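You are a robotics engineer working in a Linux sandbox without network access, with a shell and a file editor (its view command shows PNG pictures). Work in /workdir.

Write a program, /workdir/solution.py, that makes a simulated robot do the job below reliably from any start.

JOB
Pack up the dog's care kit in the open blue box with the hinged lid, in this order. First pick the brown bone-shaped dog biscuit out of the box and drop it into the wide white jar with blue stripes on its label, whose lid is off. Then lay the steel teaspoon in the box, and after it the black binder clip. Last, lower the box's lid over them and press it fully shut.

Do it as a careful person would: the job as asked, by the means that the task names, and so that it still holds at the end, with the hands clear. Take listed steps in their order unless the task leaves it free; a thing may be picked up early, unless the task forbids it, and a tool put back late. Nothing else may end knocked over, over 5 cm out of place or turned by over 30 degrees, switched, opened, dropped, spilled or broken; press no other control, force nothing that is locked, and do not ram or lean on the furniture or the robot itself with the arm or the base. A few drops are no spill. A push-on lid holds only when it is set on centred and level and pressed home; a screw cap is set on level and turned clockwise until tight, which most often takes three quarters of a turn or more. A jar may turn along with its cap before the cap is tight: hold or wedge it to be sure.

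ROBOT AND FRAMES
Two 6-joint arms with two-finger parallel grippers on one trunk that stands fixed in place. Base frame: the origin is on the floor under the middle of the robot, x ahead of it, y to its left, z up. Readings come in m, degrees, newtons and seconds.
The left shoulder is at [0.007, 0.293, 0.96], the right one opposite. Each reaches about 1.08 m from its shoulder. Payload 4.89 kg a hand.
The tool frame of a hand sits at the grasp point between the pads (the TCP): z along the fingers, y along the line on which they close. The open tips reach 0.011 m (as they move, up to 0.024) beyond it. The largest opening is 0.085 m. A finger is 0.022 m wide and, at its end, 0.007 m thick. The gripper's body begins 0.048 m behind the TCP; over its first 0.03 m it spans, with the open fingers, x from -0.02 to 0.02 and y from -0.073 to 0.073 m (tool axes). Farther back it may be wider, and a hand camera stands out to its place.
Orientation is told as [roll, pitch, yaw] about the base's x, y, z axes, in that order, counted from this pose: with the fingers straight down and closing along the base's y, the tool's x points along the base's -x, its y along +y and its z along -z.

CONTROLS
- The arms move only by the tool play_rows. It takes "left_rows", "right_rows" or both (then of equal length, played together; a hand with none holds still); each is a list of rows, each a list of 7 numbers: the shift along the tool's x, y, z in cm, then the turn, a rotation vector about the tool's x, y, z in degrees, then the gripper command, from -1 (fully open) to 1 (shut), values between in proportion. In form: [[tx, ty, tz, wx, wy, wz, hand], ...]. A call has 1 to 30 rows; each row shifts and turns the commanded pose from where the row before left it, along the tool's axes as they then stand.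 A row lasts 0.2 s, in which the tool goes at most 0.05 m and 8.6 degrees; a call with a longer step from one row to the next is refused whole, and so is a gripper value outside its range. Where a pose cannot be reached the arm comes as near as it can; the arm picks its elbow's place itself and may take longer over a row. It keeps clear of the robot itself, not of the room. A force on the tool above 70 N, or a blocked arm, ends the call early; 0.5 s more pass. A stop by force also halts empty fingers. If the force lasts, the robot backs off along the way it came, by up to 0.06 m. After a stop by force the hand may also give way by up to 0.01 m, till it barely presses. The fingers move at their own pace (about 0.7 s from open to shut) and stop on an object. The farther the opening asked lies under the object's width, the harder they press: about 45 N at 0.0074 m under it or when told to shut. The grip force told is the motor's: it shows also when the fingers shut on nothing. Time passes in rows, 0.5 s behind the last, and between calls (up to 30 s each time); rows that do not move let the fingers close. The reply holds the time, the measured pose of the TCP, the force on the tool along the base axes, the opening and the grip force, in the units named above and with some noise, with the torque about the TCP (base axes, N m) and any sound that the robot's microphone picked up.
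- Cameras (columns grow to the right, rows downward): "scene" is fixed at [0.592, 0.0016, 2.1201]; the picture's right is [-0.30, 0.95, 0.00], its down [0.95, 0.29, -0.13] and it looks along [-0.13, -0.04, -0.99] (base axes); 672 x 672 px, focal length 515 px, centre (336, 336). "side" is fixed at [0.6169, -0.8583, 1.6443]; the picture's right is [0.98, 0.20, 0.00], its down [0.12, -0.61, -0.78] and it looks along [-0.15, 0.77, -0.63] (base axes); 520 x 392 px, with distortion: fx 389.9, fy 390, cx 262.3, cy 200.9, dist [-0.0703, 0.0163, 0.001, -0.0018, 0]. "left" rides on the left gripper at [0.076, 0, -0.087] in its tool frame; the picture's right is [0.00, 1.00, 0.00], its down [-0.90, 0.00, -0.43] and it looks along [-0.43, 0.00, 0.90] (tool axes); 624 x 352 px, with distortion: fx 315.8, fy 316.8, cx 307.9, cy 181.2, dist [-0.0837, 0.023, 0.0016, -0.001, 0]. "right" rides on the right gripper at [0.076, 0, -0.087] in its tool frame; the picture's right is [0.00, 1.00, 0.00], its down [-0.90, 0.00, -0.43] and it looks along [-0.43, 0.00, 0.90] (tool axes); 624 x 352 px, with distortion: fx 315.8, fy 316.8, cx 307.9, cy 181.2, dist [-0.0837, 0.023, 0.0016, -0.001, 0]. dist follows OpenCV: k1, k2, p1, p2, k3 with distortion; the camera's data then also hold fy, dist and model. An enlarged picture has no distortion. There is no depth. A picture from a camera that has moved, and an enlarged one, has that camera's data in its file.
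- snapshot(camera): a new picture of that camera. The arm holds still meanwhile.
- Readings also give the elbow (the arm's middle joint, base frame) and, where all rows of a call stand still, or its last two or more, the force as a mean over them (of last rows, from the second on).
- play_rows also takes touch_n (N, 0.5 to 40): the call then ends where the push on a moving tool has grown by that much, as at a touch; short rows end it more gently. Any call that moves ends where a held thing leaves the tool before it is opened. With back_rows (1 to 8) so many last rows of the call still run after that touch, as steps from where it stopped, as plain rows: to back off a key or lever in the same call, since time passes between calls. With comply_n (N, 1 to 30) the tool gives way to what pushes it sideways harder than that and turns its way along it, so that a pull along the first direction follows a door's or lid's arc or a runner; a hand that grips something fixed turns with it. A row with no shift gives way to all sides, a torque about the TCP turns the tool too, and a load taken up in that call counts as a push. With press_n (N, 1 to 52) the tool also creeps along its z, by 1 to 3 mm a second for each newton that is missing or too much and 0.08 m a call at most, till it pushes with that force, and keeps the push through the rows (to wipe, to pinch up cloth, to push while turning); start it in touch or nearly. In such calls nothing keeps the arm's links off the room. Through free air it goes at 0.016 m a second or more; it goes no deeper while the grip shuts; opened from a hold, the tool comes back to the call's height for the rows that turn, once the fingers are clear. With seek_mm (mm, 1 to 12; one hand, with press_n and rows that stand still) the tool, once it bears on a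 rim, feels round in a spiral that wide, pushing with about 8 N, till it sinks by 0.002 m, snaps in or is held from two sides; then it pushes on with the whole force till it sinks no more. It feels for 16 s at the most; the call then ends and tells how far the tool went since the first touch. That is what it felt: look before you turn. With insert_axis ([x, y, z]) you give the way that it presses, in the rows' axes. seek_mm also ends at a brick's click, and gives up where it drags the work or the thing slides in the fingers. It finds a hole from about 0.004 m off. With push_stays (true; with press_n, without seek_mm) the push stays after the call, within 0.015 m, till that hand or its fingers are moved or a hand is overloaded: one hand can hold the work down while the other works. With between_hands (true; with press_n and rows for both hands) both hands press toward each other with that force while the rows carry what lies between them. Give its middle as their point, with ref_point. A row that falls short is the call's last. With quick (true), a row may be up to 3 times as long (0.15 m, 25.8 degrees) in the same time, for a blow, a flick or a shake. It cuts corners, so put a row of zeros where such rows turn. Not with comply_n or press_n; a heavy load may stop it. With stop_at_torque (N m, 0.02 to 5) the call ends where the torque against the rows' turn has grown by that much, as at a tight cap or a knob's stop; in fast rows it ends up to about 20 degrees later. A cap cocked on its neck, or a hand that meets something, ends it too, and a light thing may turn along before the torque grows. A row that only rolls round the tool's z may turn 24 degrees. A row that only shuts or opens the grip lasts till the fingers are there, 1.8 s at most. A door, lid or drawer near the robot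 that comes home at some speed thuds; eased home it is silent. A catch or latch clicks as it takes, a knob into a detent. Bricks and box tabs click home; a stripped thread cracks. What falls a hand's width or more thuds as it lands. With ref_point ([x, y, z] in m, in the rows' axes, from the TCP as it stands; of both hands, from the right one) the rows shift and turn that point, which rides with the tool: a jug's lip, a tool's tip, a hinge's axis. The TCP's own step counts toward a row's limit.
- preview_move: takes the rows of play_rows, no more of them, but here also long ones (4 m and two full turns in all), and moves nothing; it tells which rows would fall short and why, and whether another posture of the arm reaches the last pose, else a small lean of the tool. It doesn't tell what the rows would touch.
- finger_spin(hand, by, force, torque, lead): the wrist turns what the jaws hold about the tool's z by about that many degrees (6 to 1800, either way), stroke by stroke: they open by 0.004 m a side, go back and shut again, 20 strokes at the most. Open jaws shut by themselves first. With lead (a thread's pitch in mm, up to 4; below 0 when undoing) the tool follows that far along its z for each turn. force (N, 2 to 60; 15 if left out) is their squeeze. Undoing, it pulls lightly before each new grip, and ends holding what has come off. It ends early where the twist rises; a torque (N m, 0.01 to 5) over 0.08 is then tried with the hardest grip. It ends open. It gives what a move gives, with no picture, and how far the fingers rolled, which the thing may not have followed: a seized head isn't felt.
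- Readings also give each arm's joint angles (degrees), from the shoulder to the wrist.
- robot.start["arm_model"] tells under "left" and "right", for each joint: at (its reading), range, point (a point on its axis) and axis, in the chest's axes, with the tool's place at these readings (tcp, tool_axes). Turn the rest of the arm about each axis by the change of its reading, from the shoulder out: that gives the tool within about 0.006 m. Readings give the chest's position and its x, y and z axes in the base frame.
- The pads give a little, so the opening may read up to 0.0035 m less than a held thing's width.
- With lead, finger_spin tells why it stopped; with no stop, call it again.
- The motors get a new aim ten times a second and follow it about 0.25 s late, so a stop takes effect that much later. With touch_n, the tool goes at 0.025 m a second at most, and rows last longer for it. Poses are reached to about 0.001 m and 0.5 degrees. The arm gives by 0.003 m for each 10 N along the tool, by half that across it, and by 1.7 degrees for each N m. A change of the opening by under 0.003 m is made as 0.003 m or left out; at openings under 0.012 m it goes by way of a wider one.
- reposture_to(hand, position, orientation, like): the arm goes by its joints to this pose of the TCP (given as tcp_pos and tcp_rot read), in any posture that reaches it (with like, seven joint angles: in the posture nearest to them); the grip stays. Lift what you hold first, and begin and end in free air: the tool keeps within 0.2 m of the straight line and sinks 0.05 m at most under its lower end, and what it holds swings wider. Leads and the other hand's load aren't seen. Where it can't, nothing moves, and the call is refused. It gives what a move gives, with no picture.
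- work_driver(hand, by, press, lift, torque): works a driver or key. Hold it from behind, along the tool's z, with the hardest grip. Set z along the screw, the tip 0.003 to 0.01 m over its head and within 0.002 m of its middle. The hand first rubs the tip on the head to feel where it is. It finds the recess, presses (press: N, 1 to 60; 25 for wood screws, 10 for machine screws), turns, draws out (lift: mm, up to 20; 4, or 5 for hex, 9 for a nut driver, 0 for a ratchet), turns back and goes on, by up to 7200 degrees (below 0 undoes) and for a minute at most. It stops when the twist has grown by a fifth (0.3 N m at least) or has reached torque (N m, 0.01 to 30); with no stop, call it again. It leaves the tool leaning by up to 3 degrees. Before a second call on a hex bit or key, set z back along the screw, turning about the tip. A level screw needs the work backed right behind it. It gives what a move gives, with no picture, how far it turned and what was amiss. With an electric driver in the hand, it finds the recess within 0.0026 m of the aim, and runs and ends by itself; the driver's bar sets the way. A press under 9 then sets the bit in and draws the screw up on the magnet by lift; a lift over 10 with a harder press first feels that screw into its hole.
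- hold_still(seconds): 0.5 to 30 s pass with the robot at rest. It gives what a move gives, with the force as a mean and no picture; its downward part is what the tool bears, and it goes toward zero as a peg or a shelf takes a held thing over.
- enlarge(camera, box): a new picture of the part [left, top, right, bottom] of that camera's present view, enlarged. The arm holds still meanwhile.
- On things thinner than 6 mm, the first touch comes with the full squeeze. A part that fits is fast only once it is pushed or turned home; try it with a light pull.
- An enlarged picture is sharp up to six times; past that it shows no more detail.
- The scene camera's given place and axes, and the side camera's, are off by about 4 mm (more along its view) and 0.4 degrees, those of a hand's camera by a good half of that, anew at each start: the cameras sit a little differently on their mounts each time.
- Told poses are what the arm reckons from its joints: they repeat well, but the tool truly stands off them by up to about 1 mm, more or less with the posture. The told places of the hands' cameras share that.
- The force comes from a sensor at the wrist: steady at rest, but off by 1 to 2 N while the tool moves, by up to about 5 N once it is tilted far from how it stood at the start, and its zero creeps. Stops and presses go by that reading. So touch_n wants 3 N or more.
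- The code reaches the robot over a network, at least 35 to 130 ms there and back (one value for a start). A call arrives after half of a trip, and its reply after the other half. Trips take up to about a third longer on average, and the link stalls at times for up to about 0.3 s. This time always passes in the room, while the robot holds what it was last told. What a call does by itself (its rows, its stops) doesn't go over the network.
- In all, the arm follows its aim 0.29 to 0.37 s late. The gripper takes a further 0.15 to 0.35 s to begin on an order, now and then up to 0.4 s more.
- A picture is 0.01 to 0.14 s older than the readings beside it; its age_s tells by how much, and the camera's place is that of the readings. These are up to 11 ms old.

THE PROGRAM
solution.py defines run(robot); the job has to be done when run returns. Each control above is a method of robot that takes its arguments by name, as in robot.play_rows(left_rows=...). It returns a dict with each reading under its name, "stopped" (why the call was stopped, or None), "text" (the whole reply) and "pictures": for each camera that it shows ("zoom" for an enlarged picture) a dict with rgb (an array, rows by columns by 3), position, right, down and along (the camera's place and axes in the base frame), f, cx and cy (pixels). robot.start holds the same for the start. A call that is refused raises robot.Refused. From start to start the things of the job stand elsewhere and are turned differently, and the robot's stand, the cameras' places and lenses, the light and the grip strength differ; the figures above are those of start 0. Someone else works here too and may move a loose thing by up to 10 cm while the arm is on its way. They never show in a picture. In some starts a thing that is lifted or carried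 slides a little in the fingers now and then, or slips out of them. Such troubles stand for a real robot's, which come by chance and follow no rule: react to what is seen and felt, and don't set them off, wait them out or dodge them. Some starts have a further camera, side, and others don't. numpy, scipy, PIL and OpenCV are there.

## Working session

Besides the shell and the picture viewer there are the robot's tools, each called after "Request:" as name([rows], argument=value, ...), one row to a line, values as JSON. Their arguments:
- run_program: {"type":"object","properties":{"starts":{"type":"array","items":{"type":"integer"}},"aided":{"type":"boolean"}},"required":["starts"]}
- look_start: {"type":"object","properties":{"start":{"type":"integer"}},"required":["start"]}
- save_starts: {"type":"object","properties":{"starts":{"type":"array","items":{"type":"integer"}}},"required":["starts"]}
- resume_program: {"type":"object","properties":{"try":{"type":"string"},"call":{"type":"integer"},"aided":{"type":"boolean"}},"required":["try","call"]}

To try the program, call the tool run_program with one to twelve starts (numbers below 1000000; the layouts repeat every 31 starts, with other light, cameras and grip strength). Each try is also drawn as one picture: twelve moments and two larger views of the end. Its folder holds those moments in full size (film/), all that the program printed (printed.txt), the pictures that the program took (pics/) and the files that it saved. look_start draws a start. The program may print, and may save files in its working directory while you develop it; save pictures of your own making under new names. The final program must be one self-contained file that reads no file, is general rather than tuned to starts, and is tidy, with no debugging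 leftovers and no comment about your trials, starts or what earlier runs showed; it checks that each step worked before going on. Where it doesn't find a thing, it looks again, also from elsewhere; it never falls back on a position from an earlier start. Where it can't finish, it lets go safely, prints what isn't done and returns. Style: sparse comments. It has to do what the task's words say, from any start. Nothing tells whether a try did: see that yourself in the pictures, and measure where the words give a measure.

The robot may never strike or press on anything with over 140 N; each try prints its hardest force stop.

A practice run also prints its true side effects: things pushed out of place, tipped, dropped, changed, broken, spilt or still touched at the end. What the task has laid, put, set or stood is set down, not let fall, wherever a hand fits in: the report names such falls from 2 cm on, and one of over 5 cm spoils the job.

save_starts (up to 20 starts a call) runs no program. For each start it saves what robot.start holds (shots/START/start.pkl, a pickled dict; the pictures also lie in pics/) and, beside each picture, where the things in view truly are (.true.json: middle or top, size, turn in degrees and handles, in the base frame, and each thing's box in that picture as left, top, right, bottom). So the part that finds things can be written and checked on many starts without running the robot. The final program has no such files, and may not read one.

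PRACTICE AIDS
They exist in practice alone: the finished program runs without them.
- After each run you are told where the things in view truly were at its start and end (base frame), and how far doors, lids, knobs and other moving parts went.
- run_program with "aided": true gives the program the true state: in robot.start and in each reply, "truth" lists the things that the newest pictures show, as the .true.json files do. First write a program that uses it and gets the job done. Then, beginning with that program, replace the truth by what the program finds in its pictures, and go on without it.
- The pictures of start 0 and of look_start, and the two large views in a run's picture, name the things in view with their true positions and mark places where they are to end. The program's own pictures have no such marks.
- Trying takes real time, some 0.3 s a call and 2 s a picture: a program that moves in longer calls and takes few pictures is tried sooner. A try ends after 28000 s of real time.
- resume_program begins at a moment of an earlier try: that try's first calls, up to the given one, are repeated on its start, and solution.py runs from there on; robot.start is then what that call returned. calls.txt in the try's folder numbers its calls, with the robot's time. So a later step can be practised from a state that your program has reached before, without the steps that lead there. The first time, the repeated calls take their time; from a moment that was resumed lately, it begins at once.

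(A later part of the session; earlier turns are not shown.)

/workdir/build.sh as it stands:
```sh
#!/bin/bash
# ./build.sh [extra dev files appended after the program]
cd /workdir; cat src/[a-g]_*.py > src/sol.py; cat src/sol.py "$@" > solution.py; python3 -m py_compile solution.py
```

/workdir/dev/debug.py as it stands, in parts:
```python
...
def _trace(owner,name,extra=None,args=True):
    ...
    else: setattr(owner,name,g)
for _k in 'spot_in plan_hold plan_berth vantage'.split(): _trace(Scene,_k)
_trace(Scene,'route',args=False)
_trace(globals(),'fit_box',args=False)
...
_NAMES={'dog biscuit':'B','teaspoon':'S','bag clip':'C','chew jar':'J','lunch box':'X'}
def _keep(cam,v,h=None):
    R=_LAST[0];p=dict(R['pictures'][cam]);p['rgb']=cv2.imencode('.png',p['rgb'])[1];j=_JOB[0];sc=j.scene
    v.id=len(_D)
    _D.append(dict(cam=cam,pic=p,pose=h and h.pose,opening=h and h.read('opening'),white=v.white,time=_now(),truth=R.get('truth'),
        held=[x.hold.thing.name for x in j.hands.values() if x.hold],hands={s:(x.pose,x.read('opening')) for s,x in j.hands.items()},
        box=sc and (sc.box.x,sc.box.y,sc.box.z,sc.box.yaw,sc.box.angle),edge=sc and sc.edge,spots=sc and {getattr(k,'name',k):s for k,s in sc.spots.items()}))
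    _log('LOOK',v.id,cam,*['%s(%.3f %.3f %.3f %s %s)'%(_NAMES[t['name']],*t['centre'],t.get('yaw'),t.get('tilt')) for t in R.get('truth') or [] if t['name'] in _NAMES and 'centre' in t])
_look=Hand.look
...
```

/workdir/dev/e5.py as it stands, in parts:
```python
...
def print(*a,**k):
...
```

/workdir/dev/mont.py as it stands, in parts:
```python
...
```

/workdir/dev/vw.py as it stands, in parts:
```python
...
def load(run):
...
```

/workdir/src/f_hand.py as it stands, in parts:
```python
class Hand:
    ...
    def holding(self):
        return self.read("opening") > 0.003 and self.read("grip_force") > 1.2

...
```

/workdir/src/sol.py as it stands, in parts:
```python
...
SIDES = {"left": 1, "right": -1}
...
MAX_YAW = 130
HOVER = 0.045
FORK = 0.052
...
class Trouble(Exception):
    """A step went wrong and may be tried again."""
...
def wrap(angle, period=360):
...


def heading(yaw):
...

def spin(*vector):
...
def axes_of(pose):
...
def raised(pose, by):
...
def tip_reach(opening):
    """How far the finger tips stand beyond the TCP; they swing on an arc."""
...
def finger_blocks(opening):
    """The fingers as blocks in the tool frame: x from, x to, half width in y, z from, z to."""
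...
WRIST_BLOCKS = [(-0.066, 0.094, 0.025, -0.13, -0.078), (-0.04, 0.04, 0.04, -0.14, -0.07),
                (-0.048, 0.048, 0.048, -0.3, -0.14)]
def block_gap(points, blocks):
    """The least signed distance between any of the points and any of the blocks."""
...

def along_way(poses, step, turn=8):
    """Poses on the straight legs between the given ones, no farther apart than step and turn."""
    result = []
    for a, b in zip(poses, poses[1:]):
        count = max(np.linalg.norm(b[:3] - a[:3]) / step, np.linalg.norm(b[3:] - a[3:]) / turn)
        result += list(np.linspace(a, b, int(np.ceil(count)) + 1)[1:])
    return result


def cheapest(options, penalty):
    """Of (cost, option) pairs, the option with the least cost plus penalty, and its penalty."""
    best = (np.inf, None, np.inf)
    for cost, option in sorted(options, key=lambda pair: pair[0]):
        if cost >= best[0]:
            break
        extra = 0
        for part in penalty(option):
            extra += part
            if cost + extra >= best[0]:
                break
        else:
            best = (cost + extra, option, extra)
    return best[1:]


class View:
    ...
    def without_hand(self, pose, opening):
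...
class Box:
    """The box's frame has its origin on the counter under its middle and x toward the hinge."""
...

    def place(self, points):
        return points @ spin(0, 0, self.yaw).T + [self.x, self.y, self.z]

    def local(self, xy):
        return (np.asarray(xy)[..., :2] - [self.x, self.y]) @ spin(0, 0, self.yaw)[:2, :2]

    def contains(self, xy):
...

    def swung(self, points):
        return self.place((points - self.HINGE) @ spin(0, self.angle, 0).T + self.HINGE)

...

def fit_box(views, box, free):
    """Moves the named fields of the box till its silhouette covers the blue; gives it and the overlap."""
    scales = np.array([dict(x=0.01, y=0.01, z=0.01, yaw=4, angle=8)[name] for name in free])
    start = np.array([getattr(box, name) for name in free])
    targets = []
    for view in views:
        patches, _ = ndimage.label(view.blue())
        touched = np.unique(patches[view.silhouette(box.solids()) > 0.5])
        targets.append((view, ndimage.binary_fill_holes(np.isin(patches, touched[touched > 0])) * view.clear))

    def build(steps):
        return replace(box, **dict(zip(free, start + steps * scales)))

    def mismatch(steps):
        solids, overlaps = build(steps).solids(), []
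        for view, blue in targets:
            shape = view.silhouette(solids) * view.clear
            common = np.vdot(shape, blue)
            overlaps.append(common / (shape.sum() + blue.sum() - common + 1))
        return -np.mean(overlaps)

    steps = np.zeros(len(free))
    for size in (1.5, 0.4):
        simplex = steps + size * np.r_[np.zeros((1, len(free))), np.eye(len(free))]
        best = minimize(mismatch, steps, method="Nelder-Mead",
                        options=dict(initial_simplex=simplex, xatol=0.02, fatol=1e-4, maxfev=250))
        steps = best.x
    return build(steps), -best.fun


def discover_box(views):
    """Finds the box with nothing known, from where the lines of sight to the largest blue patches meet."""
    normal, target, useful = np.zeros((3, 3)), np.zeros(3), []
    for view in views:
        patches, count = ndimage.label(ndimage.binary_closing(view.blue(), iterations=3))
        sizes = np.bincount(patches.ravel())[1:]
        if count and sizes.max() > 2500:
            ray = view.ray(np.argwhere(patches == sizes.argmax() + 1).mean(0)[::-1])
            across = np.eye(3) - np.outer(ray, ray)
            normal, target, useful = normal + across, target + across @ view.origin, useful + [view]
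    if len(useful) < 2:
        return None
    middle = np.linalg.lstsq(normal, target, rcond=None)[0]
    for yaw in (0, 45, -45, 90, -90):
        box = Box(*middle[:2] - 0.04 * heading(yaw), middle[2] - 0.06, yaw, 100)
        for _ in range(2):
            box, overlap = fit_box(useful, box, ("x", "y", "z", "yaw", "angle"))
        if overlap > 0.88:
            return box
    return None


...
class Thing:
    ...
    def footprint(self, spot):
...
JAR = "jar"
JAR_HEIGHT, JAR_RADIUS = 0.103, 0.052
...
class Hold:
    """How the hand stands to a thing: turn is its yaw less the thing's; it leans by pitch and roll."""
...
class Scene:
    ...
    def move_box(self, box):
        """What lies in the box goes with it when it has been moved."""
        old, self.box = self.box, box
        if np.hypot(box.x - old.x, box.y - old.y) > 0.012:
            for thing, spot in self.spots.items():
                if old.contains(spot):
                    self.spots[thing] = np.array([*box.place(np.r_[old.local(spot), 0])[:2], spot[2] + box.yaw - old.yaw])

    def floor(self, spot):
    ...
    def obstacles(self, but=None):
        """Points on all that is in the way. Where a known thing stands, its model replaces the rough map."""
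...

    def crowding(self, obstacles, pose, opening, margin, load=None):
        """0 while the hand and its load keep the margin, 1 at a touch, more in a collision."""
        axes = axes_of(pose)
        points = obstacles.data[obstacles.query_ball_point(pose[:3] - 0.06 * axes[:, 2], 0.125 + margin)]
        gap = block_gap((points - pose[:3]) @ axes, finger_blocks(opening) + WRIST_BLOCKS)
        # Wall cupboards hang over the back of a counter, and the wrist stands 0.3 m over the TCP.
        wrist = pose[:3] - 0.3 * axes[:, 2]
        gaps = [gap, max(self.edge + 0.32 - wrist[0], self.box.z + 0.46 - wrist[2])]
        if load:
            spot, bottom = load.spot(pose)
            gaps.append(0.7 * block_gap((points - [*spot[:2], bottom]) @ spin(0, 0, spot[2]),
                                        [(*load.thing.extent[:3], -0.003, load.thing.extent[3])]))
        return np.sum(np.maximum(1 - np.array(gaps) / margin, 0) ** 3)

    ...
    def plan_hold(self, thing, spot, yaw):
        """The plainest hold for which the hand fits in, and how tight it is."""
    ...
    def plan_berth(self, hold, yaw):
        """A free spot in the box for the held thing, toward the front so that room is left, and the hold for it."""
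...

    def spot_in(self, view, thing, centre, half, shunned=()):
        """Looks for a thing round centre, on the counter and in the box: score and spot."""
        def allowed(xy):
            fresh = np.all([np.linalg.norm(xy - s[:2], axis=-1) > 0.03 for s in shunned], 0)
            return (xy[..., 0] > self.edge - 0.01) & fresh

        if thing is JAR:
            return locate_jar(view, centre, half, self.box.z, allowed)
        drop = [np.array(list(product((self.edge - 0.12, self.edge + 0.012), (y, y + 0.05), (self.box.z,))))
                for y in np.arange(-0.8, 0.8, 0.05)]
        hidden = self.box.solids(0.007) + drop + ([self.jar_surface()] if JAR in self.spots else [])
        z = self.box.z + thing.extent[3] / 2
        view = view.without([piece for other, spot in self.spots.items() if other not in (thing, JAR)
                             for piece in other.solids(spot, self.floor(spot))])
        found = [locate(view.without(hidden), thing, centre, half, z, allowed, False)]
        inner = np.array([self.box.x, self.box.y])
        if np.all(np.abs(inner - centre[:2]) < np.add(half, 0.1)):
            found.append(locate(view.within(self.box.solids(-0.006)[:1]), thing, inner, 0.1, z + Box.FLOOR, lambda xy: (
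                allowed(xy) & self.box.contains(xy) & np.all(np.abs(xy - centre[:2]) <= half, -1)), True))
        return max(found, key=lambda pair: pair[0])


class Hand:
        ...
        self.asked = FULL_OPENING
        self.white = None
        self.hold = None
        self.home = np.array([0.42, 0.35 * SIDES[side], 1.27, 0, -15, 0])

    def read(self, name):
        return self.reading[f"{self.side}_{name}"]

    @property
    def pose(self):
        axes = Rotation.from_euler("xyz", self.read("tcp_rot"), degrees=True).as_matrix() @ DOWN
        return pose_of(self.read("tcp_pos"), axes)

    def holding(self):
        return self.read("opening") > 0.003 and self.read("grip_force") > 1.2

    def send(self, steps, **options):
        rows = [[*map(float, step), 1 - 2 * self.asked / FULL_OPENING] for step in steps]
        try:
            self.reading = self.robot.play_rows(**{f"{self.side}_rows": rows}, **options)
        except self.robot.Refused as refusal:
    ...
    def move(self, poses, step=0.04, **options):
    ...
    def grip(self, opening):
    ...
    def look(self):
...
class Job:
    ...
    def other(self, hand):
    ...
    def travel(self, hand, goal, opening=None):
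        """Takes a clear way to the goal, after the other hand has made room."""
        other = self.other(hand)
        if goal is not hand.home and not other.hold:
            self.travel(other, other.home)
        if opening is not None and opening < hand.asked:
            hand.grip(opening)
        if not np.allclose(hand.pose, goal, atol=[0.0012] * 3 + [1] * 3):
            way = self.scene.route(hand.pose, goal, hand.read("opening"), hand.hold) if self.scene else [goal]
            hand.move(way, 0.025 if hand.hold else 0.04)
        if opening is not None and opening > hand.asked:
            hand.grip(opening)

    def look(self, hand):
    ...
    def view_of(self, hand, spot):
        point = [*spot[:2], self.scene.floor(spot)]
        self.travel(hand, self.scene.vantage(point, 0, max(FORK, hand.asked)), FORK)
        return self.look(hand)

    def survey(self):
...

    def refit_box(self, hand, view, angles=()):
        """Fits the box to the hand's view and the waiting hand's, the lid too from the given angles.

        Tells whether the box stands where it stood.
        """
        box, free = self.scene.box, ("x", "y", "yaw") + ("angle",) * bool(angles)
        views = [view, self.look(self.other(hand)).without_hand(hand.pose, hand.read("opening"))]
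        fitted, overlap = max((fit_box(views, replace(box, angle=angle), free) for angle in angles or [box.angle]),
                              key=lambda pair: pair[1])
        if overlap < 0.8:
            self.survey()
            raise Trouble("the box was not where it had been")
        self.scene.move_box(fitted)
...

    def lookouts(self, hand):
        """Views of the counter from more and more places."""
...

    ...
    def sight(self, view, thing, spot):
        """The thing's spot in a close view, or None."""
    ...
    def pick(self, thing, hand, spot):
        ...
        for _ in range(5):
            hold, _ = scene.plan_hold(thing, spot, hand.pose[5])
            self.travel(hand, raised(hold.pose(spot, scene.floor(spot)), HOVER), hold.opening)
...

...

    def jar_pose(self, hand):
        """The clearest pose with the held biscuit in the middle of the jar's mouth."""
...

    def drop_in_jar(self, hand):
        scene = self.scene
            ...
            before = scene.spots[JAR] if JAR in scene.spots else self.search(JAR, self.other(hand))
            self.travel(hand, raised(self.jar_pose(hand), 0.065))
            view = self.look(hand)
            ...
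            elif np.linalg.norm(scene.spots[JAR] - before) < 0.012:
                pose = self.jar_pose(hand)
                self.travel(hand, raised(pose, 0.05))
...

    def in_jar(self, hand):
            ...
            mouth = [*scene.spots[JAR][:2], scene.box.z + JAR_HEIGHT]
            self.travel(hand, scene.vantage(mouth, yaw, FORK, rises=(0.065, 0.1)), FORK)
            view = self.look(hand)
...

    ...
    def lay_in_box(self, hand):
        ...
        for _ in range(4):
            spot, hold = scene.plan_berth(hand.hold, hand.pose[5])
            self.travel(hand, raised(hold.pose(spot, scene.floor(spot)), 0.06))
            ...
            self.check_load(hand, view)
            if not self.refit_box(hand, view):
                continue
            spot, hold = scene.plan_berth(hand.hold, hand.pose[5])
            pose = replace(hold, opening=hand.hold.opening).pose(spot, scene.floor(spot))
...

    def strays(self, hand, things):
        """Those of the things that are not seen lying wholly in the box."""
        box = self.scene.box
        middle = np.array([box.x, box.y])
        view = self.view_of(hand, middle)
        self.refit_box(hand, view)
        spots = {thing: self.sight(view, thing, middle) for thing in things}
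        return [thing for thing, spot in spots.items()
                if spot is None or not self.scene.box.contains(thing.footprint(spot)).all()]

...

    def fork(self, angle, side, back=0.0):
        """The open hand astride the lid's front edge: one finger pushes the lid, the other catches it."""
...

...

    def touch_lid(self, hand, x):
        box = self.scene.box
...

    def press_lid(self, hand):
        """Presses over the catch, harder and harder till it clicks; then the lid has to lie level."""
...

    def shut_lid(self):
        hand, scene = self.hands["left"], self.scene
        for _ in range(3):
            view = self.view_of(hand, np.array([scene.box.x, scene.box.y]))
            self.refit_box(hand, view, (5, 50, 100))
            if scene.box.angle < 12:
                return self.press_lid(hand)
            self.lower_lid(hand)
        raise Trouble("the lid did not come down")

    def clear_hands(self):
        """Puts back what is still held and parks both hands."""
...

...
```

```bash
cd /workdir; python3 - <<'E'
def sub(f,a,b):
    s=open(f).read(); assert s.count(a)==1,(f,a,s.count(a)); open(f,'w').write(s.replace(a,b))
A,B,C,D,Es,F,G=['src/'+x for x in 'a_geom.py b_view.py c_box.py d_things.py e_scene.py f_hand.py g_job.py'.split()]
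sub(A,'''def along_way(''','''def spare_reach(side, pose):
    """How much farther the upper arm and forearm could stretch with the tool in this pose."""
    along = axes_of(pose)[:, 2]
    wrist = pose[:3] - 0.242 * along - [0.06, 0.42 * SIDES[side], 0.96]
    bearing = np.arctan2(wrist[1], wrist[0]) + SIDES[side] * np.arcsin(0.127 / max(np.hypot(*wrist[:2]), 0.127))
    normal = np.array([np.sin(bearing), -np.cos(bearing), 0])
    link = np.cross(normal, along)
    return 0.812 - np.linalg.norm(wrist - 0.127 * SIDES[side] * normal - 0.1 * link / np.linalg.norm(link))


def along_way(''')
sub(C,'''    for yaw in (0, 45, -45, 90, -90):
        box = Box(*middle[:2] - 0.04 * heading(yaw), middle[2] - 0.06, yaw, 100)
        for _ in range(2):
            box, overlap = fit_box(useful, box, ("x", "y", "z", "yaw", "angle"))
        if overlap > 0.88:
            return box
''','''    for yaw in (0, 45, -45, 90, -90):
        guesses = (Box(*middle[:2] - 0.04 * heading(yaw), middle[2] - 0.06, yaw, 100),
                   Box(*middle[:2], middle[2] - 0.04, yaw, 3))
        box = max((fit_box(useful, guess, FIELDS) for guess in guesses), key=lambda pair: pair[1])[0]
        box, overlap = fit_box(useful, box, FIELDS)
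        if overlap > 0.88:
            return box
''')
sub(C,'''def fit_box(views, box, free):''','''FIELDS = dict(x=0.01, y=0.01, z=0.01, yaw=4, angle=8)


def fit_box(views, box, free=("x", "y", "yaw")):''')
sub(C,'''[dict(x=0.01, y=0.01, z=0.01, yaw=4, angle=8)[name] for''','''[FIELDS[name] for''')
sub(C,'''    def swung(self''','''    def stands_at(self, other):
        return np.hypot(self.x - other.x, self.y - other.y) < 0.012 and abs(self.yaw - other.yaw) < 6

    def swung(self''')
s=open(Es).read()
i=s.index('    def crowding(');k=s.index('    def spot_in(')
s=s[:i]+s[k:]
s=s.replace("if np.hypot(box.x - old.x, box.y - old.y) > 0.012:","if not box.stands_at(old):")
s+='''

class Planner:
    """Chooses poses and ways for one hand that keep clear of all but the named thing, and within reach."""

    def __init__(self, scene, hand, but=None):
        self.scene, self.hand, self.obstacles = scene, hand, scene.obstacles(but)

    def crowding(self, pose, opening, margin, load=None):
        """0 while the hand and its load keep the margin, 1 at a touch, more in a collision."""
        axes = axes_of(pose)
        points = self.obstacles.data[self.obstacles.query_ball_point(pose[:3] - 0.06 * axes[:, 2], 0.125 + margin)]
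        gaps = [block_gap((points - pose[:3]) @ axes, finger_blocks(opening) + WRIST_BLOCKS),
                spare_reach(self.hand.side, pose)]
        # Wall cupboards hang over the back of a counter, and the wrist stands 0.3 m over the TCP.
        wrist = pose[:3] - 0.3 * axes[:, 2]
        gaps.append(max(self.scene.edge + 0.32 - wrist[0], self.scene.box.z + 0.46 - wrist[2]))
        if load:
            spot, bottom = load.spot(pose)
            gaps.append(0.7 * block_gap((points - [*spot[:2], bottom]) @ spin(0, 0, spot[2]),
                                        [(*load.thing.extent[:3], -0.003, load.thing.extent[3])]))
        return np.sum(np.maximum(1 - np.array(gaps) / margin, 0) ** 3)

    def route(self, goal):
        """The way to the goal that keeps clear, is short, and carries a load low."""
        start, opening = self.hand.pose, self.hand.read("opening")
        front = min(start[0], goal[0], self.scene.edge + 0.12)
        bends = [[], [(goal[0], start[1])], [(start[0], goal[1])], [(front, start[1]), (front, goal[1])]]
        heights = [*np.arange(min(start[2], goal[2]), self.scene.box.z + 0.28, 0.015), max(start[2], goal[2])]
        ways = [[start, goal]]
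        for bend, z in product(bends, heights):
            places = [start[:2], *bend, goal[:2]]
            turns = np.linspace(start[3:], goal[3:], len(places))
            ways.append([start, *(np.array([*xy, z, *t]) for xy, t in zip(places, turns)), goal])
        options = [(np.linalg.norm(np.diff(way, axis=0)[:, :3], axis=1).sum(), way) for way in ways]
        return cheapest(options, lambda way: (
            self.crowding(pose, opening, 0.02, self.hand.hold) for pose in along_way(way, 0.012)))[1:]

    def vantage(self, point, yaw=0, rises=(0.14, 0.19, 0.25)):
        """A pose from which the hand's camera sees the point."""
        options = []
        for rise, turned, lean in product(rises, (yaw, 0, 45, -45, 90, -90), (0, 12, 24)):
            pose = np.array([*point, 0, -lean, turned])
            pose[:3] -= axes_of(pose)[:, 2] * rise
            options.append((3 * rise + 0.01 * lean + 0.001 * abs(turned - yaw), pose))
        return cheapest(options, lambda pose: [self.crowding(pose, max(FORK, self.hand.asked), 0.02)], limit=1)

    def descent(self, hold, spot, load=None):
        pose = hold.pose(spot, self.scene.floor(spot))
        return (self.crowding(raised(pose, rise), hold.opening, 0.012, load) / 2 for rise in (0, 0.02, HOVER))

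    def hold(self, thing, spot):
        """The plainest hold for which the hand fits in."""
        options = []
        for (rank, (offset, turn, width)), flip, slack, pitch, roll in product(
                enumerate(thing.grips), (0, 180), (0.017, 0.01), (0, 12, -12, 24, -24), (0, 7, -7, 14, -14)):
            yaw = wrap(spot[2] + turn + flip)
            cost = (0.04 * rank + 0.002 * turn + 0.1 * (slack < 0.017) + 0.004 * abs(pitch) + 0.014 * abs(roll)
                    + 0.0005 * abs(yaw - self.hand.pose[5]))
            if abs(yaw) <= MAX_YAW:
                options.append((cost, Hold(thing, offset, turn + flip, width, width + slack, pitch, roll)))
        return cheapest(options, lambda hold: self.descent(hold, spot), limit=2)

    def berth(self):
        """A free spot in the box for the held thing, toward the front so that room is left, and the hold for it."""
        box, hold, options = self.scene.box, self.hand.hold, []
        middle = sum(hold.thing.extent[:2]) / 2
        for x, y, turn, roll in product(np.arange(-0.03, 0.031, 0.006), (0, 0.02, -0.02, 0.04, -0.04),
                                        box.yaw + np.arange(0, 360, 90), (0, 7, -7)):
            spot = np.array([*box.place(np.array([x, y, 0]))[:2] - middle * heading(turn), turn])
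            yaw = wrap(turn + hold.turn)
            cost = 5 * abs(x + 0.03) + 3 * abs(y) + 0.014 * abs(roll) + 0.0005 * abs(yaw - self.hand.pose[5])
            if abs(yaw) <= MAX_YAW and box.contains(hold.thing.footprint(spot)).all():
                options.append((cost, (spot, replace(hold, roll=roll, opening=hold.width + 0.009))))
        return cheapest(options, lambda option: self.descent(option[1], option[0], option[1]))

    def jar_pose(self):
        """A pose with the held biscuit in the middle of the jar's mouth."""
        jar, options = self.scene.spots[JAR], []
        for yaw, lean in product(range(-120, 121, 30), (0, 10)):
            hold = replace(self.hand.hold, pitch=-lean * heading(yaw)[0], roll=-lean * heading(yaw)[1])
            pose = hold.pose(np.array([*jar[:2], yaw - hold.turn]), self.scene.box.z + JAR_HEIGHT - 0.028)
            options.append((0.001 * abs(yaw) + 0.02 * lean, pose))
        return cheapest(options, lambda pose: (
            self.crowding(raised(pose, rise), self.hand.hold.opening + 0.008, 0.02) for rise in (0, 0.035, 0.07)))
'''
open(Es,'w').write(s)
sub(A,'''def cheapest(options, penalty):
    """Of (cost, option) pairs, the option with the least cost plus penalty, and its penalty."""''','''def cheapest(options, penalty, limit=np.inf):
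    """Of (cost, option) pairs, the option with the least cost plus penalty."""''')
sub(A,'''    return best[1:]
''','''    if best[2] > limit:
        raise Trouble("there is no room for the hand")
    return best[1]
''')
s=open(G).read()
i=s.index('    def jar_pose(');k=s.index('    def drop_in_jar(')
s=s[:i]+s[k:]
i=s.index('    def fork(');k=s.index('    def touch_lid(')
s=s[:i]+'''    def fork(self, hand, angle, back=0.0):
        """The open hand astride the lid's front edge: one finger pushes the lid, the other catches it."""
        box = self.scene.box
        lean = np.clip(90 - angle, 12, 50)
        (cos, sin), (lean_cos, lean_sin) = heading(angle), heading(lean)
        along, across = np.array([lean_sin, 0, -lean_cos]), np.array([lean_cos, 0, lean_sin])
        point = (Box.HINGE + Box.LIP * np.array([-cos, 0, sin])
                 + across * (FORK / 2 - np.interp(angle, (20, 70, 100), (0.001, 0.01, 0.02)))
                 + along * (np.interp(angle, (10, 60, 100), (0.013, 0.03, 0.035)) - tip_reach(FORK) - back))
        return np.array([*box.place(point), *-lean * heading(box.yaw + 90), box.yaw - 90 * SIDES[hand.side]])

    def lower_lid(self, hand):
        box = self.scene.box
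        self.travel(hand, self.fork(hand, box.angle, 0.06), 0.078)
        if not self.seen_box(hand, self.look(hand)).stands_at(box):
            raise Trouble("the box has moved")
        if hand.move([self.fork(hand, box.angle)], 0.005, touch_n=4):
            hand.move([self.fork(hand, box.angle, 0.06)], 0.01)
            raise Trouble("a finger came down on the lid")
        hand.grip(FORK)
        hand.move([self.fork(hand, angle) for angle in np.linspace(box.angle, 7, 50)[1:]])
        box.angle = 3
        hand.move([self.fork(hand, 7, 0.03)], 0.003)
        hand.move([self.fork(hand, 7, 0.08)], 0.02)

'''+s[k:]
i=s.index('    def shut_lid(');k=s.index('    def clear_hands(')
s=s[:i]+'''    def shut_lid(self):
        self.survey()
        hand = self.hands["left" if self.scene.box.y > 0 else "right"]
        if self.scene.box.angle > 45:
            self.view_box(hand)
            self.lower_lid(hand)
        self.view_box(hand)
        self.press_lid(hand)

'''+s[k:]
i=s.index('    def refit_box(');k=s.index('    def lookouts(')
s=s[:i]+'''    def seen_box(self, hand, view):
        """The box as the hand's view and the waiting hand's show it."""
        aside = self.look(self.other(hand)).without_hand(hand.pose, hand.read("opening"))
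        box, overlap = fit_box([view, aside], self.scene.box)
        if overlap < 0.8:
            self.survey()
            raise Trouble("the box is not as it was")
        return box

    def view_box(self, hand):
        view = self.view_of(hand, self.scene.box.middle)
        self.scene.move_box(self.seen_box(hand, view))
        return view

'''+s[k:]
open(G,'w').write(s)
sub(C,'''    def place(self''','''    @property
    def middle(self):
        return np.array([self.x, self.y])

    def place(self''')
sub(C,"- [self.x, self.y]) @","- self.middle) @")
sub(C,"np.hypot(self.x - other.x, self.y - other.y)","np.linalg.norm(self.middle - other.middle)")
sub(Es,"inner = np.array([self.box.x, self.box.y])","inner = self.box.middle")
sub(G,'''self.scene.route(hand.pose, goal, hand.read("opening"), hand.hold)''','Planner(self.scene, hand).route(goal)')
sub(G,"self.scene.vantage(point, 0, max(FORK, hand.asked))","Planner(self.scene, hand).vantage(point)")
sub(G,"hold, _ = scene.plan_hold(thing, spot, hand.pose[5])","hold = Planner(scene, hand, thing).hold(thing, spot)")
sub(G,"raised(self.jar_pose(hand), 0.065)","raised(Planner(scene, hand, JAR).jar_pose(), 0.065)")
sub(G,"pose = self.jar_pose(hand)","pose = Planner(scene, hand, JAR).jar_pose()")
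sub(G,"scene.vantage(mouth, yaw, FORK, rises=(0.065, 0.1))","Planner(scene, hand).vantage(mouth, yaw, rises=(0.085, 0.12))")
s=open(G).read().replace("scene.plan_berth(hand.hold, hand.pose[5])","Planner(scene, hand).berth()");open(G,'w').write(s)
sub(G,'''            if not self.refit_box(hand, view):
                continue
''','''            before = scene.box
            scene.move_box(self.seen_box(hand, view))
            if not scene.box.stands_at(before):
                continue
''')
sub(G,'''        box = self.scene.box
        middle = np.array([box.x, box.y])
        view = self.view_of(hand, middle)
        self.refit_box(hand, view)
        spots = {thing: self.sight(view, thing, middle) for thing in things}
''','''        view = self.view_box(hand)
        spots = {thing: self.sight(view, thing, self.scene.box.middle) for thing in things}
''')
s=open('dev/debug.py').read()
s=s.replace("""for _k in 'spot_in plan_hold plan_berth vantage'.split(): _trace(Scene,_k)
_trace(Scene,'route',args=False)""","""_trace(Scene,'spot_in')
_PEN=[0]
_cheapest=cheapest
def cheapest(options,penalty,**k):
    r=_cheapest(options,penalty,**k);_PEN[0]=float(sum(penalty(r)));return r
for _k in 'route hold berth vantage jar_pose'.split(): _trace(Planner,_k,lambda *a:('pen','%.2f'%_PEN[0]),args=False)""")
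s=s.replace("""*['%s(%.3f %.3f %.3f %s %s)'%(_NAMES[t['name']],*t['centre'],t.get('yaw'),t.get('tilt')) for t in R.get('truth') or [] if t['name'] in _NAMES and 'centre' in t])""","""*_changed(R))
_SEEN={}
def _changed(R):
    for t in R.get('truth') or []:
        if t['name'] in _NAMES and 'centre' in t:
            s='%s(%.3f %.3f %.3f %s %s)'%(_NAMES[t['name']],*t['centre'],t.get('yaw'),t.get('tilt'))
            if _SEEN.get(t['name'])!=s: _SEEN[t['name']]=s; yield s""")
open('dev/debug.py','w').write(s)
E
./build.sh dev/debug.py; cd src; python3 - <<'E'
from sol import *
# check the reach model against readings: (pose, elbow angle)
for side,p,e in (('left',[.625,-.089,1.134,0,0,-60],38.8),('left',[.68,-.09,1.134,0,0,-75],18.4),('left',[.698,-.089,1.132,0,0,-80],1.1),('right',[.3702,-.1176,1.301,0,0,0],72)):
    print(0.812-spare_reach(side,np.array(p)),np.sqrt(.425**2+.392**2+2*.425*.392*np.cos(np.radians(e))))
class R: start={}
j=Job(R)
class S: pass
j.scene=S()
for bx,by in ((.62,.01),(.62,-.04),(.62,-.001),(.62,.001)):
    j.scene.box=Box(bx,by,.915,0,105);h=j.hands['left' if by>0 else 'right']
    print(bx,by,[round(spare_reach(h.side,j.fork(h,a,b)),3) for a,b in ((105,.06),(105,0),(70,0),(7,0),(7,.08))],j.fork(h,105,.06).round(3))
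print(spare_reach('left',np.array([.42,.35,1.27,0,-15,0])),spare_reach('left',np.array([.42,.35,1.27,0,15,0])))
E
```

```text
0.7715413617239852 0.770690865337826
0.8080144113110538 0.8065075864986927
0.8186252751862297 0.8169624197470358
0.6622649254932702 0.6612514366908646
0.62 0.01 [np.float64(0.063), np.float64(0.084), np.float64(0.169), np.float64(0.368), np.float64(0.384)] [ 7.250e-01  1.000e-02  1.147e+00 -0.000e+00 -1.200e+01 -9.000e+01]
0.62 -0.04 [np.float64(0.077), np.float64(0.098), np.float64(0.185), np.float64(0.391), np.float64(0.407)] [ 7.250e-01 -4.000e-02  1.147e+00 -0.000e+00 -1.200e+01  9.000e+01]
0.62 -0.001 [np.float64(0.059), np.float64(0.079), np.float64(0.164), np.float64(0.361), np.float64(0.377)] [ 7.250e-01 -1.000e-03  1.147e+00 -0.000e+00 -1.200e+01  9.000e+01]
0.62 0.001 [np.float64(0.059), np.float64(0.079), np.float64(0.164), np.float64(0.361), np.float64(0.377)] [ 7.250e-01  1.000e-03  1.147e+00 -0.000e+00 -1.200e+01 -9.000e+01]
0.2629225300924377 0.1624830654319136
```

Request:
run_program(starts=[32,34,35], aided=true)

```text
start 32: the program ran to its end; ended at 368 s after 158 calls; force stops 0; side effects: blue vial tipped; blue vial was pushed out of place; treat pouch was pushed out of place; teaspoon was dropped, not set down; teaspoon was let fall 9 cm into its place; picture: runs/013_start32/film.png
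truly, at the start (base frame, m): dog biscuit middle [0.57, -0.09, 0.925], turned 0.0 degrees; chew jar middle [0.481, -0.339, 0.966], turned -118.0 degrees; teaspoon middle [0.652, 0.11, 0.922], turned -81.0 degrees; lunch box top [0.57, -0.09, 0.919], turned -90.0 degrees; bag clip middle [0.586, 0.261, 0.923], turned 81.0 degrees; lunch box lid middle [0.682, -0.09, 1.025], turned to 105.0 degrees (shut 0.0, open 105.0); lunch box middle [0.57, -0.09, 0.936], turned -90.0 degrees
truly, at the end (base frame, m): dog biscuit middle [0.482, -0.343, 0.925], turned 0.0 degrees; chew jar middle [0.481, -0.339, 0.966], turned -118.0 degrees; teaspoon middle [0.56, -0.123, 0.939], turned -27.0 degrees; lunch box top [0.57, -0.09, 0.919], turned -90.0 degrees; bag clip middle [0.586, 0.261, 0.923], turned 81.0 degrees; lunch box lid middle [0.682, -0.09, 1.025], turned to 105.0 degrees (shut 0.0, open 105.0); pill vial middle [0.463, 0.348, 0.941], turned -154.0 degrees; lid middle [0.442, 0.391, 0.941], turned -154.0 degrees; supplement bottle middle [0.725, 0.39, 0.965], turned -10.0 degrees; treat pouch middle [0.479, 0.687, 1.005]
truly, parts that move: lunch box lid turns from 0 (shut) to 105 (open) degrees: 105 at the start, 105 to 105 on the way, 105 at the end; pill drawer slides from 0 (shut) to 410 (open) mm: 0 at the start, 0 to 0 on the way, 0 at the end; turntable tray turns from 0 (shut) to 360 (open) degrees: 0 at the start, 0 to 0 on the way, 0 at the end
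Trouble: the spoon slipped out of the fingers.
Trouble: the spoon slipped out of the fingers.
Trouble: the spoon was not found.
Trouble: the spoon was not found.
Trouble: there is no room for the hand.
Trouble: the spoon is no longer under the hand.
Not done: lay the spoon in the box, lay the clip in the box, shut the lid.

start 34: the program ran to its end; ended at 227 s after 128 calls; force stops 0; side effects: none; picture: runs/013_start34/film.png
truly, at the start (base frame, m): dog biscuit middle [0.62, 0.01, 0.925], turned 0.0 degrees; chew jar middle [0.654, -0.277, 0.966], turned -115.0 degrees; teaspoon middle [0.59, 0.192, 0.922], turned 41.0 degrees; lunch box top [0.62, 0.01, 0.919], turned -90.0 degrees; bag clip middle [0.654, 0.308, 0.923], turned -20.0 degrees; lunch box lid middle [0.732, 0.01, 1.025], turned to 105.0 degrees (shut 0.0, open 105.0); lunch box middle [0.62, 0.01, 0.936], turned -90.0 degrees
truly, at the end (base frame, m): dog biscuit middle [0.65, -0.273, 0.925], turned 1.0 degrees; chew jar middle [0.654, -0.277, 0.966], turned -115.0 degrees; teaspoon middle [0.606, 0.011, 0.926], turned 89.0 degrees; lunch box top [0.621, 0.009, 0.919], turned -90.0 degrees; bag clip middle [0.648, -0.009, 0.927], turned 0.0 degrees; lunch box lid middle [0.618, 0.009, 0.982], turned to -0.0 degrees (shut 0.0, open 105.0)
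truly, parts that move: lunch box lid turns from 0 (shut) to 105 (open) degrees: 105 at the start, -0 to 105 on the way, -0 at the end; pill drawer slides from 0 (shut) to 410 (open) mm: 0 at the start, 0 to 0 on the way, 0 at the end; turntable tray turns from 0 (shut) to 360 (open) degrees: 0 at the start, 0 to 0 on the way, 0 at the end
Done: the biscuit is in the jar, the spoon and the clip are in the box, and its lid is shut.

start 35: the program ran to its end; ended at 221 s after 128 calls; force stops 0; side effects: none; picture: runs/013_start35/film.png
truly, at the start (base frame, m): dog biscuit middle [0.62, -0.04, 0.925], turned 0.0 degrees; chew jar middle [0.677, -0.393, 0.966], turned -85.0 degrees; teaspoon middle [0.552, 0.219, 0.922], turned 56.0 degrees; lunch box top [0.62, -0.04, 0.919], turned -90.0 degrees; bag clip middle [0.685, 0.415, 0.923], turned -60.0 degrees; lunch box lid middle [0.732, -0.04, 1.025], turned to 105.0 degrees (shut 0.0, open 105.0)
truly, at the end (base frame, m): dog biscuit middle [0.677, -0.396, 0.925], turned -3.0 degrees; chew jar middle [0.677, -0.393, 0.966], turned -85.0 degrees; teaspoon middle [0.602, -0.043, 0.926], turned 89.0 degrees; lunch box top [0.621, -0.04, 0.919], turned -90.0 degrees; bag clip middle [0.65, -0.06, 0.927], turned -90.0 degrees; lunch box lid middle [0.618, -0.04, 0.982], turned to -0.0 degrees (shut 0.0, open 105.0)
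truly, parts that move: lunch box lid turns from 0 (shut) to 105 (open) degrees: 105 at the start, -0 to 105 on the way, -0 at the end; pill drawer slides from 0 (shut) to 410 (open) mm: 0 at the start, 0 to 0 on the way, 0 at the end; turntable tray turns from 0 (shut) to 360 (open) degrees: 0 at the start, 0 to 0 on the way, 0 at the end
Done: the biscuit is in the jar, the spoon and the clip are in the box, and its lid is shut.
```

```bash
cd /workdir; L=runs/013_start32/log.txt; n=$(grep -n 'search spoon' $L | head -1 | cut -d: -f1); tail -n +$n $L | head -62 | cut -c1-170
```

```text
42 search spoon L () > [.6510 .1120 -78] [7s]
42 vantage > [.6510 .1120 1.0547 0 0 0] pen 0.00
42 route > ([.4200 -.3500 1.2700 0 -15 0]) pen 0.00
52 move > False R [.4192 -.3489 1.2705 -0 -15 0] op .0524 0 Fz -.9000
54 grip .0520 > None L [.4197 .3500 1.2700 0 -15 0] op .0524 .1000 Fz .2000
54 route > ([.6510 .1120 1.0547 0 0 0]) pen 0.00
57 move > False L [.6508 .1115 1.0544 0 0 0] op .0524 0 Fz -.3000
57 LOOK 11 left
57 spot_in v11 spoon [.6510 .1120 -78] .1200 > (.7300,[.6510 .1130 -80])
57 hold > Hold(off -0.008 t0 op 0.024 p0 r0) pen 0.00
59 grip .0240 > None L [.6507 .1119 1.0548 0 0 0] op .0245 .1000 Fz -.5000
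59 route > ([.6495 .1209 .9839 0 0 -80]) pen 0.00
62 move > False L [.6498 .1203 .9837 -0 0 -80] op .0245 .1000 Fz .4000
62 LOOK 12 left
62 spot_in v12 spoon [.6510 .1130 -80] .1200 > (.7421,[.6540 .1100 -81])
64 move > False L [.6532 .1182 .9787 -0 0 -81] op .0245 .2000 Fz .4000
66 move > False L [.6518 .1180 .9569 0 -0 -81] op .0245 0 Fz .8000
69 move > True L [.6530 .1183 .9387 0 -0 -81] op .0245 .1000 Fz .6000
70 move > False L [.6529 .1185 .9408 0 -0 -81] op .0245 .1000 Fz -.1000
70 LOOK 13 left
70 spot_in v13 spoon [.6540 .1100 -81] .0120 > (.7024,[.6540 .1130 -81])
72 grip 0 > None L [.6530 .1185 .9408 -0 0 -81] op .0071 31 Fz .3000
74 move > False L [.6532 .1182 .9655 -0 0 -81] op .0071 32 Fz -.6000
74 pick spoon L [.6510 .1130 -80] > L Box(0.5745 -0.0913 0.9145 -0.2 103.8) [2s]
74 berth > ([.5565 -.0913 270],Hold(off -0.008 t0 op 0.016 p0 r0)) pen 0.01
74 route > ([.6532 .1182 1.0105 -0 0 -81],[.5565 .1182 1.0105 -0 0 -86],[.5565 -.0833 1.0105 0 0 -90],[.5565 -.0833 1.0030 0 0 -90]) pen 0.02
76 move RAISED the spoon slipped out of the fingers
76 lay_in_box RAISED the spoon slipped out of the fingers
76 vantage > [.6232 .1100 1.0545 0 0 0] pen 0.00
76 route > ([.6232 .1100 1.0545 0 0 0]) pen 0.00
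79 move > False L [.6231 .1103 1.0553 0 -0 0] op 0 23 Fz .3000
81 grip .0520 > None L [.6232 .1104 1.0553 0 -0 0] op .0524 0 Fz .3000
81 LOOK 14 left S(0.652 0.128 0.922 -80.0 5)
81 spot_in v14 spoon [.6232 .1100 -83] .1200 > (.6742,[.6512 .1320 -78])
81 hold > Hold(off -0.008 t0 op 0.024 p0 r0) pen 0.00
84 grip .0240 > None L [.6232 .1104 1.0553 0 -0 0] op .0245 .1000 Fz .5000
84 route > ([.6496 .1398 .9837 0 0 -78]) pen 0.00
87 move > False L [.6495 .1395 .9834 -0 0 -78] op .0245 .1000 Fz 0
87 LOOK 15 left
87 spot_in v15 spoon [.6512 .1320 -78] .1200 > (.7405,[.6542 .1280 -81])
88 move > False L [.6523 .1362 .9784 0 -0 -81] op .0245 .1000 Fz .6000
90 move > False L [.6531 .1355 .9567 -0 0 -81] op .0245 0 Fz .8000
93 move > True L [.6533 .1353 .9390 0 -0 -81] op .0245 0 Fz 1
94 move > False L [.6532 .1355 .9409 0 -0 -81] op .0245 .1000 Fz -.5000
94 LOOK 16 left
94 spot_in v16 spoon [.6542 .1280 -81] .0120 > (.7246,[.6532 .1310 -81])
96 grip 0 > None L [.6532 .1354 .9409 0 -0 -81] op .0068 31 Fz -.2000
99 move > False L [.6532 .1355 .9659 0 -0 -81] op .0068 31 Fz -1.1000
99 pick spoon L [.6512 .1320 -78] > L Box(0.5745 -0.0913 0.9148 -0.2 103.8) [2s]
99 berth > ([.5565 -.0913 270],Hold(off -0.008 t0 op 0.016 p0 r0)) pen 0.01
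99 route > ([.6532 .1355 1.0109 0 -0 -81],[.5565 .1355 1.0109 0 -0 -86],[.5565 -.0833 1.0109 0 0 -90],[.5565 -.0833 1.0033 0 0 -90]) pen 0.01
103 move > False L [.5572 -.0836 1.0032 -0 -0 -90] op .0068 31 Fz .3000
103 LOOK 17 left S(0.556 -0.090 0.985 -93.0 20)
103 check_load L v17 > None Hold(off -0.008 t0 op 0.007 p0 r0)
103 LOOK 18 right
103 fit_box > (Box(0.5741 -0.0901 0.9148 -0.2 103.8),.9485)
103 berth > ([.5561 -.0901 270],Hold(off -0.008 t0 op 0.016 p0 r0)) pen 0.01
103 route > ([.5561 -.0821 .9983 0 0 -90]) pen 0.00
105 move > False L [.5567 -.0817 .9983 -0 0 -90] op .0068 31 Fz -.7000
107 move > False L [.5554 -.0822 .9618 -0 0 -90] op .0068 30 Fz .4000
110 move RAISED the spoon slipped out of the fingers
110 lay_in_box RAISED the spoon slipped out of the fingers
```

```bash
cd /workdir; L=runs/013_start32/log.txt; awk '$1>=110 && $1<=150' $L | grep -v route | head -24 | cut -c1-150; awk '$2>=102 && $2<=118' runs/013_start32/calls.txt | tr '\n' ';'; python3 dev/vw.py 013_start32 16,17,19,20,21,22 3 560
```

```text
110 move RAISED the spoon slipped out of the fingers
110 lay_in_box RAISED the spoon slipped out of the fingers
110 vantage > [.5553 -.0899 1.0588 0 0 0] pen 0.00
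114 move > False L [.5545 -.0894 1.0593 -0 -0 0] op .0028 26 Fz .4000
116 grip .0520 > None L [.5545 -.0894 1.0592 -0 -0 0] op .0515 .2000 Fz .8000
116 LOOK 19 left S(0.560 -0.123 0.939 -27.0 167)
116 spot_in v19 spoon [.5553 -.0899 -90] .1200 > (.1966,[.4943 -.0519 -90]) [2s]
120 move > False L [.4197 .3496 1.2700 -0 -15 -0] op .0515 0 Fz 0
120 LOOK 20 left
120 spot_in v20 spoon [.6300 0] (.2100,.7000) () > (.5651,[.7950 .6580 36]) [3s]
120 LOOK 21 scene
120 spot_in v21 spoon [.6300 0] (.2100,.7000) () > (.3892,[.6080 .2930 -102]) [3s]
120 spot_in v21 spoon [.7950 .6580 36] .0160 > (0,None)
120 spot_in v20 spoon [.6080 .2930 -102] .0160 > (.3059,[.6140 .3070 -102])
129 move > False L [.4608 .0807 1.2293 0 -18 -0] op .0515 .1000 Fz .2000
129 LOOK 22 left
129 spot_in v22 spoon [.6300 0] (.2100,.7000) () > (.5289,[.7120 .5770 -124]) [2s]
129 spot_in v22 spoon [.7950 .6580 36] .0160 > (.1651,[.7850 .6410 -100])
129 spot_in v22 spoon [.6080 .2930 -102] .0160 > (.3467,[.6200 .2870 -158])
129 spot_in v20 spoon [.7120 .5770 -124] .0160 > (.4502,[.7070 .5940 34])
129 spot_in v21 spoon [.7120 .5770 -124] .0160 > (0,None)
136 move > False L [.5595 .2489 1.2295 -0 -18 -0] op .0515 .1000 Fz -.1000
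136 LOOK 23 left
136 spot_in v23 spoon [.6300 0] (.2100,.7000) () > (.5018,[.7680 .5490 -136]) [2s]
63 103.1 s play_rows;64 103.2 s snapshot;65 103.4 s snapshot;66 104.7 s play_rows;67 107.0 s play_rows;68 109.9 s play_rows;69 114.0 s play_rows;70 115.5 s play_rows;71 115.6 s snapshot;65
```

View /tmp/m.png

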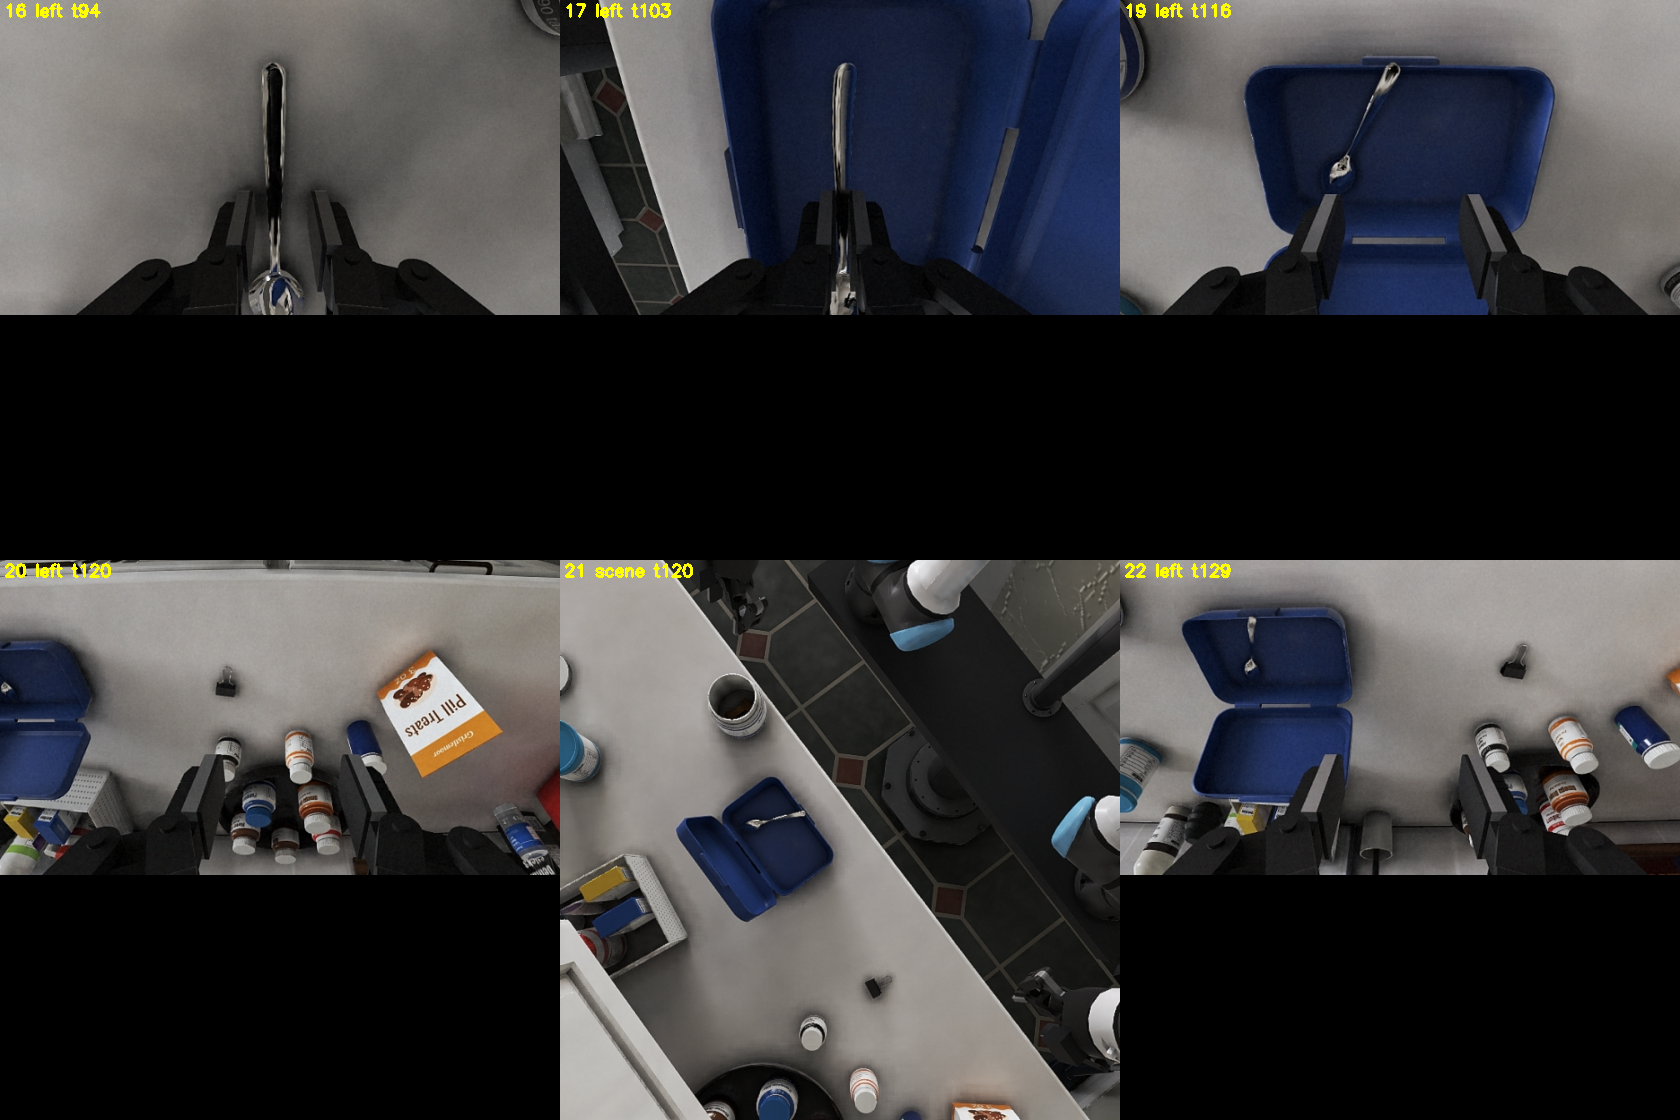

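```bash
cd /workdir; sed -i 's/self.read("opening") > 0.003 and/self.read("opening") > 0.001 and/' src/f_hand.py; ./build.sh dev/debug.py; for r in 34 35; do grep -E 'press|touch_lid|heard' runs/013_start$r/log.txt | cut -c1-140; done; grep -h 'op [0-9.-]* ' -o runs/013*/log.txt | sort | uniq -c | sort -k3 -n | head -5
```

```text
205 touch_lid L -.0450 > 1.0186
207 press 10 L [.5761 .0091 1.0175 -0 0 -1] op 0 25 Fz 9.5
209 press 17 L [.5760 .0088 1.0133 -0 0 -1] op 0 25 Fz 13 heard: click
216 touch_lid L -.0450 > 1.0133
222 touch_lid L .0350 > 1.0133
224 press_lid L > None
198 touch_lid R -.0450 > 1.0186
200 press 10 R [.5726 -.0402 1.0175 0 0 -1] op 0 15 Fz 11
202 press 17 R [.5725 -.0405 1.0164 0 0 -1] op 0 15 Fz 17
204 press 25 R [.5730 -.0405 1.0127 0 -0 -0] op 0 15 Fz 24 heard: click
211 touch_lid R -.0450 > 1.0132
216 touch_lid R .0350 > 1.0131
218 press_lid R > None
     32 op 0 
      1 op .0028 
     14 op .0067 
      5 op .0068 
      3 op 0.007 
```

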